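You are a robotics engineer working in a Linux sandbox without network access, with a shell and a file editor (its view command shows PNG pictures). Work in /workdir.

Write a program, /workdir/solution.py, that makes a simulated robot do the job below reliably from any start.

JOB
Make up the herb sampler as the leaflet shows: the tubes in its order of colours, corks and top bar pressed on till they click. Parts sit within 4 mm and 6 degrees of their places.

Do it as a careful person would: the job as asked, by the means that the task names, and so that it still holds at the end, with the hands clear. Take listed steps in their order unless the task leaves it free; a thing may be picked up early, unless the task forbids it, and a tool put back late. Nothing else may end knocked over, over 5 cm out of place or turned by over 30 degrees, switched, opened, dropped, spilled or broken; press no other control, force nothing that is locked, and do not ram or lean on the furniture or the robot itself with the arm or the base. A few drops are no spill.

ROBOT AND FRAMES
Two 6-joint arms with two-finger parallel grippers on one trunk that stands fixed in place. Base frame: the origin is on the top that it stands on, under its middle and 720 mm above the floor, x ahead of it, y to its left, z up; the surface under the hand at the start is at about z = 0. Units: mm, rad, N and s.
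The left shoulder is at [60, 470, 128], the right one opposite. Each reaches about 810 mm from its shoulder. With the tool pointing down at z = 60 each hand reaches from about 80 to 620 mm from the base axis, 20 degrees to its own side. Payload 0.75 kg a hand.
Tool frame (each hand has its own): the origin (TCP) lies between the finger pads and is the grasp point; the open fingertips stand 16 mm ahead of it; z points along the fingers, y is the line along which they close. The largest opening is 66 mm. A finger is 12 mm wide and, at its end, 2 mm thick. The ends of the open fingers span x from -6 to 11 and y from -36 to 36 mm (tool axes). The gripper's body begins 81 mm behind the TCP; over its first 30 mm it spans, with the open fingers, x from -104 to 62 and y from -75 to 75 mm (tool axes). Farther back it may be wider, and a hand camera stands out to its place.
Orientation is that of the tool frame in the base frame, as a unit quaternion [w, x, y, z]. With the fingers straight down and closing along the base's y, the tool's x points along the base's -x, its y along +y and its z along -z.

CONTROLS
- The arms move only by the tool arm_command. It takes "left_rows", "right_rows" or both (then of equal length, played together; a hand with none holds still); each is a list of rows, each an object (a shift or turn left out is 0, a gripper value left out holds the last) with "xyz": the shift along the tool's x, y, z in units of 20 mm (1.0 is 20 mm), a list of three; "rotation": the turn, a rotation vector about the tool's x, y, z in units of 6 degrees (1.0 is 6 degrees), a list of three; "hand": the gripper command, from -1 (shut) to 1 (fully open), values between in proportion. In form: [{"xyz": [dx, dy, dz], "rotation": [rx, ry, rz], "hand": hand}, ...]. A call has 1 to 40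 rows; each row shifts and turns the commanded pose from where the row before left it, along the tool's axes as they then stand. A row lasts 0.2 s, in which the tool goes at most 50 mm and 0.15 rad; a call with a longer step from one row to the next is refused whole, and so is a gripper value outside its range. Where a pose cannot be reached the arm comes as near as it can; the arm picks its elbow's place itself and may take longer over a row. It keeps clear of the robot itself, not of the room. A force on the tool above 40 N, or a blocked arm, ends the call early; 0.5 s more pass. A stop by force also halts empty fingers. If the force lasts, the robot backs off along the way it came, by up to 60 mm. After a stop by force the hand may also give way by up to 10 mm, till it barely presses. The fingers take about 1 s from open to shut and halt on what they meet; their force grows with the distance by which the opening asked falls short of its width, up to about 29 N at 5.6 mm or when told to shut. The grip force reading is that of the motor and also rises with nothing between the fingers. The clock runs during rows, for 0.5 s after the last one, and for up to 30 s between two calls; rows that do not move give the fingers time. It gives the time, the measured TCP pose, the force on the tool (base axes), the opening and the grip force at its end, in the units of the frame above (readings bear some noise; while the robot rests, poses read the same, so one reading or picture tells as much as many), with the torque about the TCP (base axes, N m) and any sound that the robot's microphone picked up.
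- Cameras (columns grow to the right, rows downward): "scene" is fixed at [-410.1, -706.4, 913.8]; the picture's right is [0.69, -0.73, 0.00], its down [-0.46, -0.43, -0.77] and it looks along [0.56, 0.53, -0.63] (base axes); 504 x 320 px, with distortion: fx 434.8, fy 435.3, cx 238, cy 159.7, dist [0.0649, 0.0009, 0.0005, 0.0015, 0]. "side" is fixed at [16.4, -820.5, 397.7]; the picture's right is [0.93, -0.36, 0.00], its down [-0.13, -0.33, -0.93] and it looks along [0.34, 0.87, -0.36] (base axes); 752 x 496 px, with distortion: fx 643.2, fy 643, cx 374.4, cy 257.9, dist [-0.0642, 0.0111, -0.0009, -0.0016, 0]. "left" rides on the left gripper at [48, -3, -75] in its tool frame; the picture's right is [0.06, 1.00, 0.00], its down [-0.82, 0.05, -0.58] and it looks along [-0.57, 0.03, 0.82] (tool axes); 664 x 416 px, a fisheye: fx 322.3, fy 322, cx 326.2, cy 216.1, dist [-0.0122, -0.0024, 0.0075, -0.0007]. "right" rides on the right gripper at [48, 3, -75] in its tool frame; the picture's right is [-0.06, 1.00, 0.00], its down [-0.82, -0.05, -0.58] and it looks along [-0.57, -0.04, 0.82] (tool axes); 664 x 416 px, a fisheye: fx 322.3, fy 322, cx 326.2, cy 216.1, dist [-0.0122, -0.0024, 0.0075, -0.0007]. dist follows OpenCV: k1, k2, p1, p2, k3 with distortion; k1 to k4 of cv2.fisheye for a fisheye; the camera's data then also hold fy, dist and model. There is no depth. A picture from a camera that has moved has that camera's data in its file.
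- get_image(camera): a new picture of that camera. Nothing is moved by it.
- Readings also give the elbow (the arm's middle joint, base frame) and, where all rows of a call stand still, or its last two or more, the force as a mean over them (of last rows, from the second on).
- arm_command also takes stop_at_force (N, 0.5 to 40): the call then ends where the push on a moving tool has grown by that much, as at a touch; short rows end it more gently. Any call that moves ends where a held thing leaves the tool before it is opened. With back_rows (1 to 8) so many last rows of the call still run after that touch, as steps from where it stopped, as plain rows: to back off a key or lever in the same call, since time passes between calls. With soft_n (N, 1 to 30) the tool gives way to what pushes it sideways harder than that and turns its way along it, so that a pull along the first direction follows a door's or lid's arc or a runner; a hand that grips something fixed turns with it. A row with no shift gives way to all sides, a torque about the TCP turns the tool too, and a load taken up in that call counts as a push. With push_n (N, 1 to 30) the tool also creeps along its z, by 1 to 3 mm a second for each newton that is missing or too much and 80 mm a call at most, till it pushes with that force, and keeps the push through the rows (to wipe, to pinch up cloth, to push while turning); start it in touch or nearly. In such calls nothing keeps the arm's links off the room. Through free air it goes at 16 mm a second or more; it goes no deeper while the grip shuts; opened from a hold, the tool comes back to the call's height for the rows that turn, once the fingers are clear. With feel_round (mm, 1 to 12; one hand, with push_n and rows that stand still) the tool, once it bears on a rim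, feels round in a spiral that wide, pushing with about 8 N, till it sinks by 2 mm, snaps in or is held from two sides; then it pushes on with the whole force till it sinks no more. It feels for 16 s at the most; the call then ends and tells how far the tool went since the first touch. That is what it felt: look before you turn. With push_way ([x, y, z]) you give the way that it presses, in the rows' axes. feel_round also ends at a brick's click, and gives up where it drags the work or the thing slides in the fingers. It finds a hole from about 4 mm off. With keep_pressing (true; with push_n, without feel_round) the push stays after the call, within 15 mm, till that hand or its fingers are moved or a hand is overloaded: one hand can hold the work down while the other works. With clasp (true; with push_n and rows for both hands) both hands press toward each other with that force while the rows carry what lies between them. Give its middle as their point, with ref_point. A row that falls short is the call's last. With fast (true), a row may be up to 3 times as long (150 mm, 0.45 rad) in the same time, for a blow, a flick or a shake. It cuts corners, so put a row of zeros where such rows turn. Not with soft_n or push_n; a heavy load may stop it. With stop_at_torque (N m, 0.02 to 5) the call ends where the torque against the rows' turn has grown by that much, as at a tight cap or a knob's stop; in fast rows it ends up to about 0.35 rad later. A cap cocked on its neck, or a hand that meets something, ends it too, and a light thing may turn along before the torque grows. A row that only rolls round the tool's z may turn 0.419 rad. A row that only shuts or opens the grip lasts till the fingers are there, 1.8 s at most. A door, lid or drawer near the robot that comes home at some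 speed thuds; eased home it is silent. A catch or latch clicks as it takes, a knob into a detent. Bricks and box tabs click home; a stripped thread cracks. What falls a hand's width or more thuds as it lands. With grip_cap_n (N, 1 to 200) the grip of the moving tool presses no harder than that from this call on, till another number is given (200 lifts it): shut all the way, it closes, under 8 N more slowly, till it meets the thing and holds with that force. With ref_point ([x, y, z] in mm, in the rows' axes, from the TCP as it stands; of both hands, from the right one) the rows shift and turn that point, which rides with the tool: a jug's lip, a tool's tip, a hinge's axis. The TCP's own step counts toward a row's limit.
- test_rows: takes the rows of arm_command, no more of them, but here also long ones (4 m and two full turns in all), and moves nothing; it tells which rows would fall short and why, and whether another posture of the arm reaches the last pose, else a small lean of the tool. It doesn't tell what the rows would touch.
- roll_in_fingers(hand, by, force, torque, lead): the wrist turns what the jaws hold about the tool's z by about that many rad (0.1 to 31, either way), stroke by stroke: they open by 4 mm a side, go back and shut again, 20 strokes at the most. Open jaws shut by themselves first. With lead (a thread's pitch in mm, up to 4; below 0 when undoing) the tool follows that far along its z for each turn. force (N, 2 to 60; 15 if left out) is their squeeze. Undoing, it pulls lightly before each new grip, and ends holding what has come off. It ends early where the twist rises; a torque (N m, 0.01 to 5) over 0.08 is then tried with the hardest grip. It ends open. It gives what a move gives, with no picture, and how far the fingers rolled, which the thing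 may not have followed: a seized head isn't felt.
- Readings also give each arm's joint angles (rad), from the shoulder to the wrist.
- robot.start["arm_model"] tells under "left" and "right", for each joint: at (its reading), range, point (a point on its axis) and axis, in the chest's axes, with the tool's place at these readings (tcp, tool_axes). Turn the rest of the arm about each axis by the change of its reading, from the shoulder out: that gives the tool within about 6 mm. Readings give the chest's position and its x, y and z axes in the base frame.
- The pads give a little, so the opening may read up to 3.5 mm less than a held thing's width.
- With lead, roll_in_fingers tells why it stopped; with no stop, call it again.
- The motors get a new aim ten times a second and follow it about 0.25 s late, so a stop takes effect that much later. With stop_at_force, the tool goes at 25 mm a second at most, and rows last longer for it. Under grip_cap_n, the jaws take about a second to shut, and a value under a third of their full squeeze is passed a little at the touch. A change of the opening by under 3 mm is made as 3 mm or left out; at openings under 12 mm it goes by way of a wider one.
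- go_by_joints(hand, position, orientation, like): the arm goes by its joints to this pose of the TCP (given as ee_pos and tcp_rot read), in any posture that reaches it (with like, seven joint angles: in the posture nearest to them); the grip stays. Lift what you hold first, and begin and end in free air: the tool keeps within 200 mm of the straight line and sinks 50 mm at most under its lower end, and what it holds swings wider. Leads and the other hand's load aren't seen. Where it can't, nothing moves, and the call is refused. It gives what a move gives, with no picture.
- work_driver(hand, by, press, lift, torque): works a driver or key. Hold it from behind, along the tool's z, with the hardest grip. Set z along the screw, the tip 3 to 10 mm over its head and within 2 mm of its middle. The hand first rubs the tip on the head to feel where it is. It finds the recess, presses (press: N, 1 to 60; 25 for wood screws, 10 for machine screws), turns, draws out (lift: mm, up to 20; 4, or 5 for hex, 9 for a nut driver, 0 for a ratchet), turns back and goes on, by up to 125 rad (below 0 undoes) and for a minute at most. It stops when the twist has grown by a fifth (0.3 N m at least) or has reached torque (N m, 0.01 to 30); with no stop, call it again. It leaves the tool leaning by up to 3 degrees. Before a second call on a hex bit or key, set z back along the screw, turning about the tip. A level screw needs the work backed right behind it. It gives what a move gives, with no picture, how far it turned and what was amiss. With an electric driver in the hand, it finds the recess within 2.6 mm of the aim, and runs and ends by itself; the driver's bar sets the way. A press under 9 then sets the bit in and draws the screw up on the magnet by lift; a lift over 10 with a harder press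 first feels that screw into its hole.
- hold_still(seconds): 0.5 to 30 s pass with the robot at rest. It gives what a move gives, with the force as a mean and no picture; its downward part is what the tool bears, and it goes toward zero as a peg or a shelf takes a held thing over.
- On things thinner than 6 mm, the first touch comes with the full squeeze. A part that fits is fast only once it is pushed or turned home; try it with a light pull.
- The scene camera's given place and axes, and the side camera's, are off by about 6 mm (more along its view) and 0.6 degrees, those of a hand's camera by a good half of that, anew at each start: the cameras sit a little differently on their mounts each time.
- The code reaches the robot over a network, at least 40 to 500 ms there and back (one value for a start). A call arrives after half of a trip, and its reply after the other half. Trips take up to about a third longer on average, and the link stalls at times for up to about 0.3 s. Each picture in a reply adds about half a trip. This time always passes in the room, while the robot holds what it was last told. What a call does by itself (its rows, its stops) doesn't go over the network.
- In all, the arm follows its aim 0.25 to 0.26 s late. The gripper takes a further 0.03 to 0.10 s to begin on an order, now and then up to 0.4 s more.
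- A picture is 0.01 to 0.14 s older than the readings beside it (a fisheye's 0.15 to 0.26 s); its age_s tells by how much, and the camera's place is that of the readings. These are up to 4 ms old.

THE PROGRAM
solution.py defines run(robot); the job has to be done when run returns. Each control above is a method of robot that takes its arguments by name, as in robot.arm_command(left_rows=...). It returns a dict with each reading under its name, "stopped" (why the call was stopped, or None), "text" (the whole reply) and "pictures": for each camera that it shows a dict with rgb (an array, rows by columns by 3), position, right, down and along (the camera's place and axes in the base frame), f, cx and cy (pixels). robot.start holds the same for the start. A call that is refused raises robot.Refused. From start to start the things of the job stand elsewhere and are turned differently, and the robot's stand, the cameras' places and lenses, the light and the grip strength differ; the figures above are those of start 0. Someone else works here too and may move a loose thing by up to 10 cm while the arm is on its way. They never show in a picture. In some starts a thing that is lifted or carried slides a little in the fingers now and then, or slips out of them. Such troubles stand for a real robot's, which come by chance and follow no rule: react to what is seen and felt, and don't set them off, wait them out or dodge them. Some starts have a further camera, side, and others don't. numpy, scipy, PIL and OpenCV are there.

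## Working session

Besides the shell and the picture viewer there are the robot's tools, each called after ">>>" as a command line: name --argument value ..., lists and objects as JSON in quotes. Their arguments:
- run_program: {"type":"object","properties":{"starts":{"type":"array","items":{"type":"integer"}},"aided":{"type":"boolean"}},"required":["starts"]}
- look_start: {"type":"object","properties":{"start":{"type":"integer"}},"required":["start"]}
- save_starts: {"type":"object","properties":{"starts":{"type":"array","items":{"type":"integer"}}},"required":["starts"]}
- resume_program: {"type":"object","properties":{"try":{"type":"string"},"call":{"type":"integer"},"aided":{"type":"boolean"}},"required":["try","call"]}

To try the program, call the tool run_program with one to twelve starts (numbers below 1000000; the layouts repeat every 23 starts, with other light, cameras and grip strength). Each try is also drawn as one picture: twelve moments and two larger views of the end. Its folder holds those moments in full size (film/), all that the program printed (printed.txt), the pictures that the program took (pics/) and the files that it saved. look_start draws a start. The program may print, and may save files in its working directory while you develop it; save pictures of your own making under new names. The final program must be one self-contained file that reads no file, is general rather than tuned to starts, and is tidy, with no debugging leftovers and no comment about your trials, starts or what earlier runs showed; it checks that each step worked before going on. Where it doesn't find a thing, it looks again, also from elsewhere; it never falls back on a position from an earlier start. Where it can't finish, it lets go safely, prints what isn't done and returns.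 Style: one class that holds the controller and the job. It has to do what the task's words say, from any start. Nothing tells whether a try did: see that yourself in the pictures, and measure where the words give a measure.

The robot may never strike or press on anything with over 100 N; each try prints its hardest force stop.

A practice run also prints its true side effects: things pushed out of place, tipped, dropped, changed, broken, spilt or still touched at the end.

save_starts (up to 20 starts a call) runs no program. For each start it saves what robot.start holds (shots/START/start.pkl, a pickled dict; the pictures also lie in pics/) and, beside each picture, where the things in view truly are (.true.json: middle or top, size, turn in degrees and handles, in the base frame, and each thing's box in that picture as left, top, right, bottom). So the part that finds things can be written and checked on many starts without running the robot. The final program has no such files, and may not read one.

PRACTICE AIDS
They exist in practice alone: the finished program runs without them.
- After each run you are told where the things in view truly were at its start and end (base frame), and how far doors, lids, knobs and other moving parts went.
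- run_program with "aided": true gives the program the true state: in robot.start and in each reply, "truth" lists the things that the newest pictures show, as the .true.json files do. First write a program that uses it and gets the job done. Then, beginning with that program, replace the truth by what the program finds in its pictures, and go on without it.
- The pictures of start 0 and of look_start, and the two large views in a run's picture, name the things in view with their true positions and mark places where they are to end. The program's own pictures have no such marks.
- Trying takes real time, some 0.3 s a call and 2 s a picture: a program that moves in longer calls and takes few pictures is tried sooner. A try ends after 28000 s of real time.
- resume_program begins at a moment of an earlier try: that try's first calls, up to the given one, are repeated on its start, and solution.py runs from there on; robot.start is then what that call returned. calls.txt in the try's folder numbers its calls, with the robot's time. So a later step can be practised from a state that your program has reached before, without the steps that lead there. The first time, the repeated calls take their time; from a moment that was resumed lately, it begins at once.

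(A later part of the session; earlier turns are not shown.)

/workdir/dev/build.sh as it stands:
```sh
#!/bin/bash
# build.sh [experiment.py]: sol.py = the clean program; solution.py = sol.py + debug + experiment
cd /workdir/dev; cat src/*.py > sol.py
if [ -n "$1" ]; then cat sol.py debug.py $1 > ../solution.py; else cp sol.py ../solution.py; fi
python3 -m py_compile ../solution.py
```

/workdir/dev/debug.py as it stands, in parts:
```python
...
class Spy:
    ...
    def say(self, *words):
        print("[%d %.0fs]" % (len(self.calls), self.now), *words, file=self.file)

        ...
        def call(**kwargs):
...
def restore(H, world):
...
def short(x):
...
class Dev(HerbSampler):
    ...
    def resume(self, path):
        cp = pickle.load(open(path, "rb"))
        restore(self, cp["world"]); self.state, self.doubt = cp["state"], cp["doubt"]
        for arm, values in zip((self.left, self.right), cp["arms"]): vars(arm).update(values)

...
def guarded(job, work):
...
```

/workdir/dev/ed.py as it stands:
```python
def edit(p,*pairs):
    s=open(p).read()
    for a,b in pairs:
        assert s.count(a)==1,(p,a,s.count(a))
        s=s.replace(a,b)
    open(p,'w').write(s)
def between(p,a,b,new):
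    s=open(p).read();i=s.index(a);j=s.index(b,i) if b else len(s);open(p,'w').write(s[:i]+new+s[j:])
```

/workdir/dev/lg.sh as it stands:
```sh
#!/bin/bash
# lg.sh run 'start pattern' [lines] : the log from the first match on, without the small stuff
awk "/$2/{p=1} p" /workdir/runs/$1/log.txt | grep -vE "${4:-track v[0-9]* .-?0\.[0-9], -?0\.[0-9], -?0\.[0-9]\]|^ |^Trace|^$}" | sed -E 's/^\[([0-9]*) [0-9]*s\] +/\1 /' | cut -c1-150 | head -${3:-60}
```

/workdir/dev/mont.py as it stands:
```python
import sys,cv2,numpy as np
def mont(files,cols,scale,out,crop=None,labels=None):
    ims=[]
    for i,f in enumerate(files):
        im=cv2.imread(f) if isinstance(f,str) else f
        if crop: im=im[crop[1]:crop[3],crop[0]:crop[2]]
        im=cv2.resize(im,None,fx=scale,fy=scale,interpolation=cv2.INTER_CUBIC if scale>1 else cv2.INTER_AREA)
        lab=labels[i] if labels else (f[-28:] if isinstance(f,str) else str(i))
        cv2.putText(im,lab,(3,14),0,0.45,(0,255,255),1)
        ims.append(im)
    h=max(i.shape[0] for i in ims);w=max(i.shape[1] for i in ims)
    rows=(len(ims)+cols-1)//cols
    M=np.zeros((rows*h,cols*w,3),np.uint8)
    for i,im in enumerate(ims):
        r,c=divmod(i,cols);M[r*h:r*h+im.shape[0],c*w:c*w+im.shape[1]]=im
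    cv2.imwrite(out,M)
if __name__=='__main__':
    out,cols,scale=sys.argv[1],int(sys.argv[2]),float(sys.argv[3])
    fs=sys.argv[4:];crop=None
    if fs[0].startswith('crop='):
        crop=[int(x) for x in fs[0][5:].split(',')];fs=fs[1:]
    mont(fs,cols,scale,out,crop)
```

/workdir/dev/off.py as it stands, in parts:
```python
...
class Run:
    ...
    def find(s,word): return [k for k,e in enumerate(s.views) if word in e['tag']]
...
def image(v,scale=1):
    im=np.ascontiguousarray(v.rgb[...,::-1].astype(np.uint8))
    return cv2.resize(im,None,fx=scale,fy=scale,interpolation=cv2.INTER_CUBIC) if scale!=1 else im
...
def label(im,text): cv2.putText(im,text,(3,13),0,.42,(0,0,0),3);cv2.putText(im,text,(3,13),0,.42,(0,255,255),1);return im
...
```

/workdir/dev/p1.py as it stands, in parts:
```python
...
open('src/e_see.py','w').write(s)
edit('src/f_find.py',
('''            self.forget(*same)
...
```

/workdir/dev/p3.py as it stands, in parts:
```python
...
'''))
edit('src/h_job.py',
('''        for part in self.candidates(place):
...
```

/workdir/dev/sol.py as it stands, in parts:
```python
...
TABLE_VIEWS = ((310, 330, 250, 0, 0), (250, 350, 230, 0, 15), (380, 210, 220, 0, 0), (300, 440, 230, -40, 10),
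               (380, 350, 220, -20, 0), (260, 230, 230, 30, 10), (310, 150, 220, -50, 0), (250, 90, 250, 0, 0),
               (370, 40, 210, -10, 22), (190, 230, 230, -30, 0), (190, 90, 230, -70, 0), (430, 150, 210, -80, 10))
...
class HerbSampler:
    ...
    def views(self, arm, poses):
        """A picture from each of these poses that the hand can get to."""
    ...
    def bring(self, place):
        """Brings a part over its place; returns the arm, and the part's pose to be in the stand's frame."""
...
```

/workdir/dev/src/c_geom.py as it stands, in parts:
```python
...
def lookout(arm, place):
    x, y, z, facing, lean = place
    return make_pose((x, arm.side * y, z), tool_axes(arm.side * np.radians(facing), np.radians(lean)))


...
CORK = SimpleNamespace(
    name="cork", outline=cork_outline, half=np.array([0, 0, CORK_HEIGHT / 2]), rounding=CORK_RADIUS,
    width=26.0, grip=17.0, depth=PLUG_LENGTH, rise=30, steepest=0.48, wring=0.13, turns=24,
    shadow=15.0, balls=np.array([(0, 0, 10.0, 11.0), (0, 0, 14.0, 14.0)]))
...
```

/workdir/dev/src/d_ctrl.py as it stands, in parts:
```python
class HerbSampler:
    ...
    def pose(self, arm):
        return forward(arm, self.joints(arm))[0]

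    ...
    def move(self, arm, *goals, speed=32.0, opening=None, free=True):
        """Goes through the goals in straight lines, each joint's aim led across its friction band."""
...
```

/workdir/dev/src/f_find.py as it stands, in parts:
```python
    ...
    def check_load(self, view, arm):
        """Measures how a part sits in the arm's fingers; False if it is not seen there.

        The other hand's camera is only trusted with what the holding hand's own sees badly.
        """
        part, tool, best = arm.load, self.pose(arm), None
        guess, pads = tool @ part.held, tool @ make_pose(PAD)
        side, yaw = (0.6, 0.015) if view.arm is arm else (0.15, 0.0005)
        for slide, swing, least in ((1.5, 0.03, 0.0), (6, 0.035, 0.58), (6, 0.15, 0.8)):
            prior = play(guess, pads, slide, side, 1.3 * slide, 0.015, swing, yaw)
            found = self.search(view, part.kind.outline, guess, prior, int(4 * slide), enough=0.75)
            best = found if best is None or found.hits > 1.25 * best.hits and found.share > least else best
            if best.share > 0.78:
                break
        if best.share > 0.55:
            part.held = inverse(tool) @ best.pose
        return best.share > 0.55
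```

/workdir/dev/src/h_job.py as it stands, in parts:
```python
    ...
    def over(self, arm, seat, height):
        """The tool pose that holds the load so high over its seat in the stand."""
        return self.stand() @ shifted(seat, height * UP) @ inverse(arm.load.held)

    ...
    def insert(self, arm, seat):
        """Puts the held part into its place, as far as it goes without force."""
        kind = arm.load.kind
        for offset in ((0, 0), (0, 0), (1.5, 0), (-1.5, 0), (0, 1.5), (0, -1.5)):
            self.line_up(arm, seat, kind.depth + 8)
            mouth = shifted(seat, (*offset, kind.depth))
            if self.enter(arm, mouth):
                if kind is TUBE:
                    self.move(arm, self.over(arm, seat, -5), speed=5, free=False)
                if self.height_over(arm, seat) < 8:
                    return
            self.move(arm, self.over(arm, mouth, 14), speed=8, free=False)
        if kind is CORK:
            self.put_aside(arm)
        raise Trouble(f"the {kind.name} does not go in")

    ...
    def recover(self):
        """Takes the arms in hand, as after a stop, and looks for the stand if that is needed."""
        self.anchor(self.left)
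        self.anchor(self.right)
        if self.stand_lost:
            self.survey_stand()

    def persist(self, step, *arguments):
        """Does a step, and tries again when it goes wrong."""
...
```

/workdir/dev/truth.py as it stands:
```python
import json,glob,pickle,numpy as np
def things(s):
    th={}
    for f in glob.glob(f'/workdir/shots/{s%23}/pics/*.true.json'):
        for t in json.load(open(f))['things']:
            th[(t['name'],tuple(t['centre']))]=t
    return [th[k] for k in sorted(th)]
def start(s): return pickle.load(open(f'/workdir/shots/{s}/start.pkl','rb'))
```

```bash
cd /workdir/dev; cat > p4.py <<'E'
from ed import *
edit('src/f_find.py',
('''        The other hand's camera is only trusted with what the holding hand's own sees badly.
''','''        The other hand's camera is only trusted with what the holding hand's own sees badly. A tilted
        cork has much the outline of a straight one, so that is only considered after a setback.
'''),
('''        for slide, swing, least in ((1.5, 0.03, 0.0), (6, 0.035, 0.58), (6, 0.15, 0.8)):''','''        changes = [(1.5, 0.03, 0.0), (6, 0.035, 0.58)] + [(6, 0.15, 0.75)] * (part.kind is not CORK or self.setbacks > 0)
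        for slide, swing, least in changes:'''))
edit('src/h_job.py',
('''            self.move(arm, self.over(arm, mouth, 14), speed=8, free=False)
''','''            self.move(arm, self.over(arm, mouth, 14), speed=8, free=False)
            self.setbacks += 1
'''))
E
python3 p4.py; cat > e23.py <<'E'


def resumed_at(robot, folder, number):
    """A Dev as it was at picture `number` of an earlier try."""
    L = pickle.load(open(folder + "/log.pkl", "rb"))
    class Old:
        start = L["start"]
        def __getattr__(self, key): return getattr(robot, key)
    H = Dev(Old())
    cps = sorted(f for f in os.listdir(folder) if f.startswith("cp_") and f[3].isdigit() and int(f[3:-4]) <= number)
    H.resume(folder + "/" + cps[-1])
    e = [e for e in L["views"] if e["number"] == number][0]
    restore(H, e["world"]); H.state, H.doubt = e["state"], e["doubt"]
    H.reading = H.robot.hold_still(seconds=0.5)
    H.recover()
    return H


def run(robot):
    H = resumed_at(robot, "/workdir/runs/022_start9", 423)
    def work():
        for place in H.places:
            if not place.done: H.persist(H.put, place)
        H.persist(H.clear_away)
    guarded(H, work)
E
./build.sh e23.py; sed -n '420,425p' ../runs/022_start9/calls.txt | cut -c1-100
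```

```text
420 750.6 s arm_command
421 753.1 s arm_command
422 754.2 s hold_still
423 754.4 s get_image
424 755.5 s go_by_joints
425 756.4 s go_by_joints
```

>>> resume_program --try "022_start9" --call 423

```text
start 9: the program ran to its end; ended at 861 s after 64 calls; force stops 0; side effects: none; picture: runs/023_start9/film.png
truly, at the start (base frame, mm): teak tube stand middle [330.0, 68.0, 73.0], turned -81.0 degrees; moringa tube middle [338.0, 438.0, 61.0], turned -54.0 degrees; roselle tube middle [289.0, 403.0, 61.0], turned -54.0 degrees; lemongrass tube middle [405.0, 344.0, 61.0], turned -54.0 degrees; blue pea tube middle [323.0, 356.0, 61.0], turned -54.0 degrees; turmeric tube middle [356.0, 309.0, 61.0], turned -54.0 degrees; basil tube middle [371.0, 391.0, 61.0], turned -54.0 degrees; cork middle [285.0, -154.0, 18.0], turned 99.0 degrees; cork middle [322.0, -206.0, 18.0], turned 17.0 degrees; cork middle [323.0, -266.0, 18.0], turned 36.0 degrees; cork middle [344.0, -145.0, 18.0], turned 99.0 degrees; cork middle [372.0, -185.0, 18.0], turned 177.0 degrees; cork middle [374.0, -253.0, 18.0], turned 31.0 degrees; top bar middle [446.0, 51.0, 8.0], turned -90.0 degrees; filling block middle [347.0, 374.0, 13.0], turned -54.0 degrees; small parts board middle [323.0, -205.0, 3.0], turned -81.0 degrees
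truly, at the end (base frame, mm): teak tube stand middle [330.0, 68.0, 73.0], turned -81.0 degrees; moringa tube middle [314.0, 172.0, 65.0], turned -115.0 degrees; roselle tube middle [321.0, 131.0, 65.0], turned -89.0 degrees; lemongrass tube middle [327.0, 89.0, 65.0], turned -85.0 degrees; blue pea tube middle [334.0, 48.0, 65.0], turned -96.0 degrees; turmeric tube middle [340.0, 5.0, 65.0], turned -92.0 degrees; basil tube middle [346.0, -35.0, 65.0], turned -106.0 degrees; cork middle [340.0, 5.0, 121.0], turned 98.0 degrees; cork middle [327.0, 89.0, 121.0], turned 26.0 degrees; cork middle [314.0, 172.0, 121.0], turned 4.0 degrees; cork middle [334.0, 48.0, 121.0], turned 60.0 degrees; cork middle [346.0, -35.0, 121.0], turned -156.0 degrees; cork middle [321.0, 131.0, 121.0], turned 92.0 degrees; top bar middle [330.0, 68.0, 142.0], turned -81.0 degrees; filling block middle [346.0, 374.0, 13.0], turned -54.0 degrees; tea towel middle [347.0, -429.0, 15.0], its own corners [[223.0, -391.0, 1.0], [210.0, -513.0, 1.0], [485.0, -526.0, 1.0], [499.0, -384.0, 1.0]], 44% lying open
```

```bash
cd /workdir/dev; ./lg.sh 023_start9 'put cork' 24 '^$'
```

```text
3 > put cork 1
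3 > inspect cork 1
5 track v5 [0.1, 0.1, -0.0][-0.0, 0.0, -0.0] fit(97 0.98)
5 measure v5 cork 1 [0.6, -4.4, 9.1][1.8, 0.3, 0.0]
5 > thumb cork 1 8.10
8 track v8 [0.0, -0.2, 0.0][-0.0, 0.0, -0.0] fit(64 0.84)
9 ease [-0.6, -0.2, -4.9, 0.0] -> [0.0, 0.4, 0.1, 0.0]
10 ease [0.0, 0.4, -8.9, 0.0] -> [-0.2, -0.2, -4.2, 0.2]
10 touch [105.2, -0.2, 143.1] lean 8
11 pressed [-0.0, 0.1, -0.1] [0.8, -0.6, 8.8]
12 pressed [-1.4, 0.2, -0.1] [1.2, 0.0, 13.4]
13 pressed [-2.0, 0.3, -0.5] [0.6, 0.3, 16.0]
14 pressed [-0.7, 0.4, -0.5] [5.4, 0.4, 24.9]
15 pressed [-0.7, 0.1, -0.7] [0.8, -0.8, 24.0]
16 pressed [-0.9, 0.0, -0.8] [1.9, -0.6, 26.8]
17 pressed [-3.8, 0.4, -9.9] [0.8, 1.4, 22.6]
18 SOUND heard: snap
18 pressed [-1.8, 1.0, -10.1] [-5.2, 1.3, 26.5]
19 pressed [6.8, -0.3, -3.7] [0.3, -0.1, -4.8]
20 CHECKPOINT 020 20
20 > put top bar
23 track v23 [-0.1, 0.0, 0.0][0.0, 0.0, -0.0] fit(63 0.89)
23 > take top bar([444.6, 59.4, 8.1] t0) plan(L [271, 10, 0] c1)
26 locate v26 top bar([444.5, 57.3, 9.3] t0) -> True
```

```bash
cd /workdir/dev; python3 - <<'E'
import pickle,numpy as np
L=pickle.load(open('../runs/022_start6/log.pkl','rb'))
for i in range(99,103):
    n,k,r=L['calls'][i]
    print(i+1,n,len(k.get('left_rows',[])),r['left_ee_pos'],r['left_force'],r['left_opening'],r['left_grasp_force'],r['time_s'])
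E
./lg.sh 022_start6 '^.102 ' 12 '^$'; rm -f /tmp/a.png; python3 show.py 2 0.9 022_start6:99,107
```

```text
100 arm_command 11 [360.6, 372.8, 118.3] [1.8, -1.0, 0.0] 42.9 0.1 187.8
101 arm_command 1 [360.7, 373.0, 118.4] [-0.5, -1.3, -0.6] 24.0 33.2 189.1
102 arm_command 8 [361.3, 373.6, 151.3] [3.1, -1.3, 2.0] 0.0 23.1 191.3
103 go_by_joints 0 [361.2, 373.6, 151.3] [1.7, 0.1, 0.0] 0.0 23.2 192.2
102 STOPPED arm_command stopped in row 6 (left hand): the held thing left the tool; the commanded pose is now the measured one
102 TROUBLE in take tube([353.0, 385.7, 57.3] t0) plan(L [-16, 10, 0] c2) : the tube has slipped out of the fingers
102 > recover 
104 > put tube 1
107 find_tubes v107 -> [tube([367.1, 326.1, 56.6] t0) tube([352.5, 383.0, 57.2] t0) tube([307.5, 312.3, 59.4] t0)]
107 > take tube([352.5, 383.0, 57.2] t0) plan(L [-47, 0, 0] c4)
110 locate v110 tube([351.1, 383.7, 59.8] t0) -> True
112 opening 0 24.0 33.5
114 carry L [24] 52 0.80 -> 13
114 > insert L [105.0, 0.0, 10.0]
116 track v116 [0.1, 0.0, 0.0][-0.0, -0.0, -0.0] fit(104 0.93)
116 load v116 L True [-0.1, 1.3, 2.8][-0.8, 0.7, 0.0]
```

View /tmp/a.png

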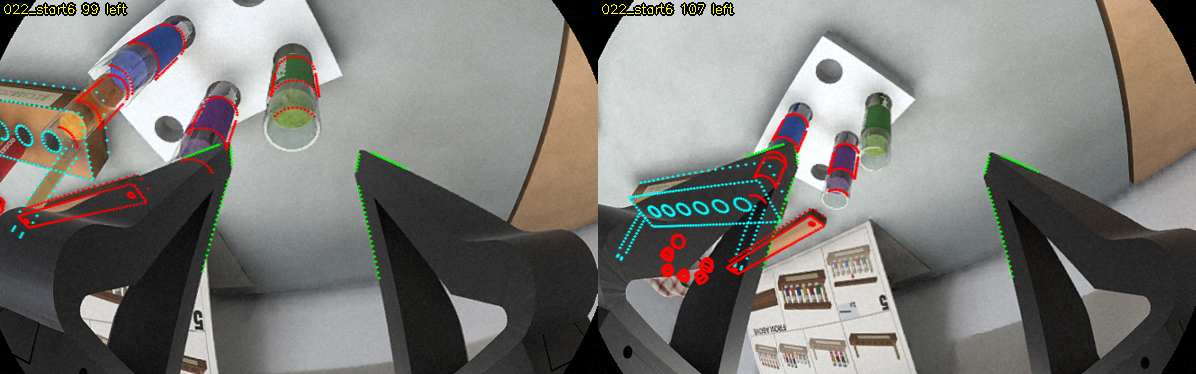

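```bash
cd /workdir/dev; cat >> debug.py <<'E'


class Dropper(Dev):
    """Lets go of parts on the way, for practice. drops: {(kind name, n-th carry): part of the way}"""
    drops, carries, due = {}, None, None

    def carry(self, arm, *args):
        self.carries = self.carries or {}
        name = arm.load.kind.name
        self.carries[name] = self.carries.get(name, 0) + 1
        self.due = self.drops.get((name, self.carries[name]))
        try: return super().carry(arm, *args)
        finally: self.due = None

    def send(self, arm, aims, opening=None):
        if self.due is not None and arm.load:
            aims, self.due = aims[:1 + int(self.due * len(aims))], None
            super().send(arm, aims)
            self.say("DROP", arm.load.kind.name, short(self.pose(arm)))
            self.robot.arm_command(**{arm.name + "_rows": [{"hand": 2 * (arm.load.width + 3.5) / 66 - 1}, {}, {}]})
            return self.call(self.robot.arm_command, **{arm.name + "_rows": [{"hand": -1}]})
        super().send(arm, aims, opening)
E
cat > e24.py <<'E'


def run(robot):
    H = Dropper(robot)
    rng = np.random.default_rng(int(abs(robot.start["left_ee_pos"][0]) * 10))
    H.drops = {("tube", k + 1): rng.uniform(lo, lo + 0.3) for k, lo in enumerate(rng.permutation([0, 0.25, 0.6]))}
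    def work():
        H.persist(H.recover); H.persist(H.calibrate, H.left); H.persist(H.calibrate, H.right)
        H.persist(H.survey_plate); H.persist(H.survey_leaflet)
        for k in rng.permutation(6)[:3]:
            try: H.bring(H.places[k])
            except Trouble: H.recover()
        H.tag = "fallen"
        for view in H.views(H.left, [lookout(H.left, p) for p in TABLE_VIEWS]): pass
        for view in H.views(H.right, [lookout(H.right, p) for p in TABLE_VIEWS[6:9]]): pass
    guarded(H, work)
E
./build.sh e24.py
```

```text
(no output)
```

>>> run_program --starts '[0,3,6,9,16,20]' --aided true

```text
start 0: the program ran to its end; ended at 334 s after 214 calls; force stops 0; side effects: none; picture: runs/024_start0/film.png
truly, at the start (base frame, mm): teak tube stand middle [313.0, -10.0, 73.0], turned 88.0 degrees; moringa tube middle [370.0, 336.0, 61.0], turned -84.0 degrees; roselle tube middle [310.0, 330.0, 61.0], turned -84.0 degrees; lemongrass tube middle [381.0, 220.0, 61.0], turned -84.0 degrees; blue pea tube middle [316.0, 272.0, 61.0], turned -84.0 degrees; turmeric tube middle [322.0, 214.0, 61.0], turned -84.0 degrees; basil tube middle [376.0, 278.0, 61.0], turned -84.0 degrees; cork middle [290.0, -252.0, 18.0], turned 151.0 degrees; cork middle [286.0, -308.0, 18.0], turned -117.0 degrees; cork middle [337.0, -383.0, 18.0], turned 120.0 degrees; cork middle [413.0, -268.0, 13.0], turned -95.0 degrees; cork middle [367.0, -323.0, 18.0], turned 90.0 degrees; cork middle [388.0, -386.0, 18.0], turned -179.0 degrees; top bar middle [446.0, -20.0, 8.0], turned 96.0 degrees; filling block middle [346.0, 275.0, 13.0], turned -84.0 degrees; small parts board middle [337.0, -323.0, 3.0], turned -90.0 degrees
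truly, at the end (base frame, mm): teak tube stand middle [313.0, -10.0, 73.0], turned 88.0 degrees; moringa tube middle [213.0, 184.0, 13.0], turned -80.0 degrees; roselle tube middle [355.0, 332.0, 38.0], turned -84.0 degrees; lemongrass tube middle [381.0, 220.0, 61.0], turned -84.0 degrees; blue pea tube middle [316.0, 272.0, 61.0], turned -84.0 degrees; turmeric tube middle [322.0, 214.0, 61.0], turned -84.0 degrees; basil tube middle [259.0, 97.0, 55.0], turned -129.0 degrees; cork middle [290.0, -252.0, 18.0], turned 151.0 degrees; cork middle [286.0, -308.0, 18.0], turned -117.0 degrees; cork middle [337.0, -383.0, 18.0], turned 120.0 degrees; cork middle [413.0, -268.0, 13.0], turned -95.0 degrees; cork middle [367.0, -323.0, 18.0], turned 90.0 degrees; cork middle [388.0, -386.0, 18.0], turned -179.0 degrees; top bar middle [446.0, -20.0, 8.0], turned 96.0 degrees; filling block middle [346.0, 275.0, 13.0], turned -84.0 degrees; sampler leaflet middle [623.0, -20.0, 133.0], turned -90.0 degrees

start 3: the program ran to its end; ended at 272 s after 173 calls; force stops 0; side effects: none; picture: runs/024_start3/film.png
truly, at the start (base frame, mm): teak tube stand middle [334.0, 14.0, 73.0], turned -87.0 degrees; moringa tube middle [350.0, 377.0, 61.0], turned -90.0 degrees; roselle tube middle [290.0, 377.0, 61.0], turned -90.0 degrees; lemongrass tube middle [350.0, 261.0, 61.0], turned -90.0 degrees; blue pea tube middle [290.0, 319.0, 61.0], turned -90.0 degrees; turmeric tube middle [290.0, 261.0, 61.0], turned -90.0 degrees; basil tube middle [350.0, 319.0, 61.0], turned -90.0 degrees; cork middle [294.0, -189.0, 18.0], turned 22.0 degrees; cork middle [340.0, -263.0, 18.0], turned -68.0 degrees; cork middle [313.0, -329.0, 18.0], turned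 -135.0 degrees; cork middle [365.0, -197.0, 18.0], turned 89.0 degrees; cork middle [408.0, -281.0, 12.0], turned 60.0 degrees; cork middle [378.0, -354.0, 13.0], turned -22.0 degrees; top bar middle [441.0, 43.0, 8.0], turned -89.0 degrees; small parts board middle [333.0, -252.0, 3.0], turned -91.0 degrees; filling block middle [320.0, 319.0, 13.0], turned -90.0 degrees
truly, at the end (base frame, mm): teak tube stand middle [334.0, 14.0, 73.0], turned -87.0 degrees; moringa tube middle [350.0, 377.0, 61.0], turned -90.0 degrees; roselle tube middle [189.0, 146.0, 13.0], turned -80.0 degrees; lemongrass tube middle [350.0, 262.0, 61.0], turned -88.0 degrees; blue pea tube middle [235.0, 273.0, 55.0], turned -91.0 degrees; turmeric tube middle [290.0, 261.0, 61.0], turned -90.0 degrees; basil tube middle [350.0, 319.0, 61.0], turned -90.0 degrees; cork middle [294.0, -189.0, 18.0], turned 22.0 degrees; cork middle [340.0, -263.0, 18.0], turned -68.0 degrees; cork middle [313.0, -329.0, 18.0], turned -135.0 degrees; cork middle [365.0, -197.0, 18.0], turned 89.0 degrees; cork middle [408.0, -281.0, 12.0], turned 60.0 degrees; cork middle [378.0, -354.0, 13.0], turned -22.0 degrees; top bar middle [441.0, 43.0, 8.0], turned -89.0 degrees; filling block middle [320.0, 319.0, 13.0], turned -90.0 degrees; sampler leaflet middle [589.0, -36.0, 133.0], turned -88.0 degrees

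start 6: the program ran to its end; ended at 355 s after 203 calls; force stops 0; side effects: none; picture: runs/024_start6/film.png
truly, at the start (base frame, mm): teak tube stand middle [296.0, 50.0, 73.0], turned -121.0 degrees; moringa tube middle [360.0, 378.0, 61.0], turned -76.0 degrees; roselle tube middle [302.0, 364.0, 61.0], turned -76.0 degrees; lemongrass tube middle [388.0, 266.0, 61.0], turned -76.0 degrees; blue pea tube middle [316.0, 308.0, 61.0], turned -76.0 degrees; turmeric tube middle [330.0, 251.0, 61.0], turned -76.0 degrees; basil tube middle [374.0, 322.0, 61.0], turned -76.0 degrees; cork middle [313.0, -151.0, 13.0], turned -126.0 degrees; cork middle [311.0, -252.0, 18.0], turned 74.0 degrees; cork middle [386.0, -336.0, 12.0], turned 39.0 degrees; cork middle [404.0, -170.0, 12.0], turned 163.0 degrees; cork middle [421.0, -264.0, 13.0], turned -172.0 degrees; cork middle [341.0, -357.0, 13.0], turned 133.0 degrees; top bar middle [456.0, 30.0, 8.0], turned -90.0 degrees; small parts board middle [340.0, -261.0, 3.0], turned -106.0 degrees; filling block middle [345.0, 315.0, 13.0], turned -76.0 degrees
truly, at the end (base frame, mm): teak tube stand middle [296.0, 50.0, 73.0], turned -121.0 degrees; moringa tube middle [360.0, 378.0, 61.0], turned -76.0 degrees; roselle tube middle [302.0, 364.0, 61.0], turned -76.0 degrees; lemongrass tube middle [301.0, 79.0, 95.0], turned -104.0 degrees; blue pea tube middle [276.0, 247.0, 55.0], turned -82.0 degrees; turmeric tube middle [329.0, 251.0, 61.0], turned -76.0 degrees; basil tube middle [262.0, 213.0, 13.0], turned -109.0 degrees; cork middle [313.0, -151.0, 13.0], turned -126.0 degrees; cork middle [311.0, -252.0, 18.0], turned 74.0 degrees; cork middle [386.0, -336.0, 12.0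], turned 39.0 degrees; cork middle [404.0, -170.0, 12.0], turned 163.0 degrees; cork middle [421.0, -264.0, 13.0], turned -172.0 degrees; cork middle [341.0, -357.0, 13.0], turned 133.0 degrees; top bar middle [456.0, 30.0, 8.0], turned -90.0 degrees; filling block middle [345.0, 315.0, 13.0], turned -76.0 degrees; sampler leaflet middle [599.0, 24.0, 133.0], turned -92.0 degrees

start 9: the program ran to its end; ended at 252 s after 148 calls; force stops 0; side effects: none; picture: runs/024_start9/film.png
truly, at the start (base frame, mm): teak tube stand middle [330.0, 68.0, 73.0], turned -81.0 degrees; moringa tube middle [338.0, 438.0, 61.0], turned -54.0 degrees; roselle tube middle [289.0, 403.0, 61.0], turned -54.0 degrees; lemongrass tube middle [405.0, 344.0, 61.0], turned -54.0 degrees; blue pea tube middle [323.0, 356.0, 61.0], turned -54.0 degrees; turmeric tube middle [356.0, 309.0, 61.0], turned -54.0 degrees; basil tube middle [371.0, 391.0, 61.0], turned -54.0 degrees; cork middle [285.0, -154.0, 18.0], turned 99.0 degrees; cork middle [322.0, -206.0, 18.0], turned 17.0 degrees; cork middle [323.0, -266.0, 18.0], turned 36.0 degrees; cork middle [344.0, -145.0, 18.0], turned 99.0 degrees; cork middle [372.0, -185.0, 18.0], turned 177.0 degrees; cork middle [374.0, -253.0, 18.0], turned 31.0 degrees; top bar middle [446.0, 51.0, 8.0], turned -90.0 degrees; filling block middle [347.0, 374.0, 13.0], turned -54.0 degrees; small parts board middle [323.0, -205.0, 3.0], turned -81.0 degrees
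truly, at the end (base frame, mm): teak tube stand middle [258.0, 99.0, 73.0], turned -79.0 degrees; moringa tube middle [338.0, 438.0, 61.0], turned -54.0 degrees; roselle tube middle [246.0, 161.0, 65.0], turned -94.0 degrees; lemongrass tube middle [405.0, 344.0, 61.0], turned -54.0 degrees; blue pea tube middle [323.0, 356.0, 61.0], turned -54.0 degrees; turmeric tube middle [357.0, 309.0, 61.0], turned -54.0 degrees; basil tube middle [372.0, 390.0, 61.0], turned -51.0 degrees; cork middle [285.0, -154.0, 18.0], turned 99.0 degrees; cork middle [322.0, -206.0, 18.0], turned 17.0 degrees; cork middle [323.0, -266.0, 18.0], turned 36.0 degrees; cork middle [344.0, -145.0, 18.0], turned 99.0 degrees; cork middle [372.0, -185.0, 18.0], turned 177.0 degrees; cork middle [374.0, -253.0, 18.0], turned 31.0 degrees; top bar middle [446.0, 51.0, 8.0], turned -90.0 degrees; filling block middle [347.0, 374.0, 13.0], turned -54.0 degrees; small parts board middle [323.0, -205.0, 3.0], turned -81.0 degrees

start 16: the program ran to its end; ended at 228 s after 142 calls; force stops 0; side effects: none; picture: runs/024_start16/film.png
truly, at the start (base frame, mm): teak tube stand middle [286.0, -22.0, 73.0], turned -65.0 degrees; moringa tube middle [388.0, 319.0, 61.0], turned -105.0 degrees; roselle tube middle [330.0, 334.0, 61.0], turned -105.0 degrees; lemongrass tube middle [359.0, 207.0, 61.0], turned -105.0 degrees; blue pea tube middle [316.0, 278.0, 61.0], turned -105.0 degrees; turmeric tube middle [301.0, 222.0, 61.0], turned -105.0 degrees; basil tube middle [373.0, 263.0, 61.0], turned -105.0 degrees; cork middle [303.0, -214.0, 12.0], turned 95.0 degrees; cork middle [288.0, -317.0, 14.0], turned -105.0 degrees; cork middle [352.0, -351.0, 18.0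], turned 168.0 degrees; cork middle [407.0, -247.0, 18.0], turned 83.0 degrees; cork middle [401.0, -302.0, 18.0], turned 83.0 degrees; cork middle [377.0, -391.0, 12.0], turned -91.0 degrees; top bar middle [439.0, 5.0, 8.0], turned -94.0 degrees; small parts board middle [371.0, -299.0, 3.0], turned -97.0 degrees; filling block middle [345.0, 270.0, 13.0], turned -105.0 degrees
truly, at the end (base frame, mm): teak tube stand middle [286.0, -22.0, 73.0], turned -65.0 degrees; moringa tube middle [388.0, 319.0, 61.0], turned -105.0 degrees; roselle tube middle [259.0, 35.0, 65.0], turned -120.0 degrees; lemongrass tube middle [358.0, 206.0, 61.0], turned -109.0 degrees; blue pea tube middle [315.0, 278.0, 61.0], turned -105.0 degrees; turmeric tube middle [300.0, 222.0, 61.0], turned -105.0 degrees; basil tube middle [373.0, 263.0, 61.0], turned -105.0 degrees; cork middle [303.0, -214.0, 12.0], turned 95.0 degrees; cork middle [288.0, -317.0, 14.0], turned -105.0 degrees; cork middle [352.0, -351.0, 18.0], turned 168.0 degrees; cork middle [407.0, -247.0, 18.0], turned 83.0 degrees; cork middle [401.0, -302.0, 18.0], turned 83.0 degrees; cork middle [377.0, -391.0, 12.0], turned -91.0 degrees; top bar middle [439.0, 5.0, 8.0], turned -94.0 degrees; filling block middle [344.0, 271.0, 13.0], turned -105.0 degrees; sampler leaflet middle [622.0, -86.0, 133.0], turned -90.0 degrees

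start 20: the program ran to its end; ended at 210 s after 126 calls; force stops 0; side effects: none; picture: runs/024_start20/film.png
truly, at the start (base frame, mm): teak tube stand middle [354.0, 17.0, 73.0], turned -92.0 degrees; moringa tube middle [379.0, 409.0, 61.0], turned -80.0 degrees; roselle tube middle [320.0, 399.0, 61.0], turned -80.0 degrees; lemongrass tube middle [399.0, 295.0, 61.0], turned -80.0 degrees; blue pea tube middle [330.0, 342.0, 61.0], turned -80.0 degrees; turmeric tube middle [340.0, 285.0, 61.0], turned -80.0 degrees; basil tube middle [389.0, 352.0, 61.0], turned -80.0 degrees; cork middle [287.0, -191.0, 18.0], turned 41.0 degrees; cork middle [404.0, -313.0, 12.0], turned 161.0 degrees; cork middle [301.0, -346.0, 13.0], turned -2.0 degrees; cork middle [337.0, -195.0, 18.0], turned -78.0 degrees; cork middle [420.0, -198.0, 13.0], turned 82.0 degrees; cork middle [353.0, -294.0, 18.0], turned 4.0 degrees; top bar middle [435.0, 29.0, 8.0], turned -89.0 degrees; small parts board middle [338.0, -250.0, 3.0], turned -90.0 degrees; filling block middle [359.0, 347.0, 13.0], turned -80.0 degrees
truly, at the end (base frame, mm): teak tube stand middle [354.0, 17.0, 73.0], turned -92.0 degrees; moringa tube middle [288.0, 127.0, 55.0], turned -148.0 degrees; roselle tube middle [320.0, 399.0, 61.0], turned -80.0 degrees; lemongrass tube middle [399.0, 295.0, 61.0], turned -80.0 degrees; blue pea tube middle [330.0, 342.0, 61.0], turned -80.0 degrees; turmeric tube middle [254.0, 158.0, 13.0], turned -89.0 degrees; basil tube middle [305.0, 366.0, 81.0], turned -83.0 degrees; cork middle [287.0, -191.0, 18.0], turned 41.0 degrees; cork middle [404.0, -313.0, 12.0], turned 161.0 degrees; cork middle [301.0, -346.0, 13.0], turned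 -2.0 degrees; cork middle [337.0, -195.0, 18.0], turned -78.0 degrees; cork middle [420.0, -198.0, 13.0], turned 82.0 degrees; cork middle [353.0, -294.0, 18.0], turned 4.0 degrees; top bar middle [435.0, 29.0, 8.0], turned -89.0 degrees; filling block middle [359.0, 347.0, 13.0], turned -80.0 degrees; sampler leaflet middle [606.0, -61.0, 133.0], turned -91.0 degrees
```

```bash
cd /workdir/dev; grep -hE "DROP|TROUBLE" ../runs/024_start{9,16}/log.txt | cut -c1-150 | head -12; python3 - <<'E'
from off import *
ims=[]
for s in (0,3,6,20):
    R=Run('024_start%d'%s);ks=R.find('fallen')
    for k in (ks[0],ks[5],ks[9]):
        v=R.view(k);ims.append(label(image(v)[0:330,60:620].copy(),'%d %d'%(s,v.number)))
    if s==0: print([t for t in v.truth if 'moringa' in t['name']])
cv2.imwrite('/tmp/a.png',np.vstack([np.hstack(ims[i:i+3]) for i in range(0,12,3)]))
E
```

```text
[69 129s] DROP tube [353.3, 312.2, 173.2]
[71 132s] TROUBLE in carry L [24] 52 0.80 : the tube has slipped out of the fingers
[84 153s] DROP tube [367.2, 396.9, 286.6]
[86 155s] TROUBLE in carry L [24] 52 0.80 : the tube has slipped out of the fingers
[98 176s] DROP tube [241.8, 160.9, 249.7]
[100 179s] TROUBLE in carry L [24] 52 0.80 : the tube has slipped out of the fingers
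[54 89s] DROP tube [361.0, 203.8, 187.7]
[56 91s] TROUBLE in carry L [24] 52 0.80 : the tube has slipped out of the fingers
[68 113s] DROP tube [255.1, 35.4, 201.4]
[70 116s] TROUBLE in carry L [24] 52 0.80 : the tube has slipped out of the fingers
[94 162s] TROUBLE in take tube([411.8, 364.2, 59.3] t0) plan(L [-62, 10, 0] c1) : the tube is not where it was
[{'name': 'moringa tube', 'centre': [213.0, 184.0, 13.0], 'size': [25.0, 25.0, 110.0], 'yaw': -80.0, 'tilt': 90, 'foot_top_z': [-5.0, 30.0]}]
```

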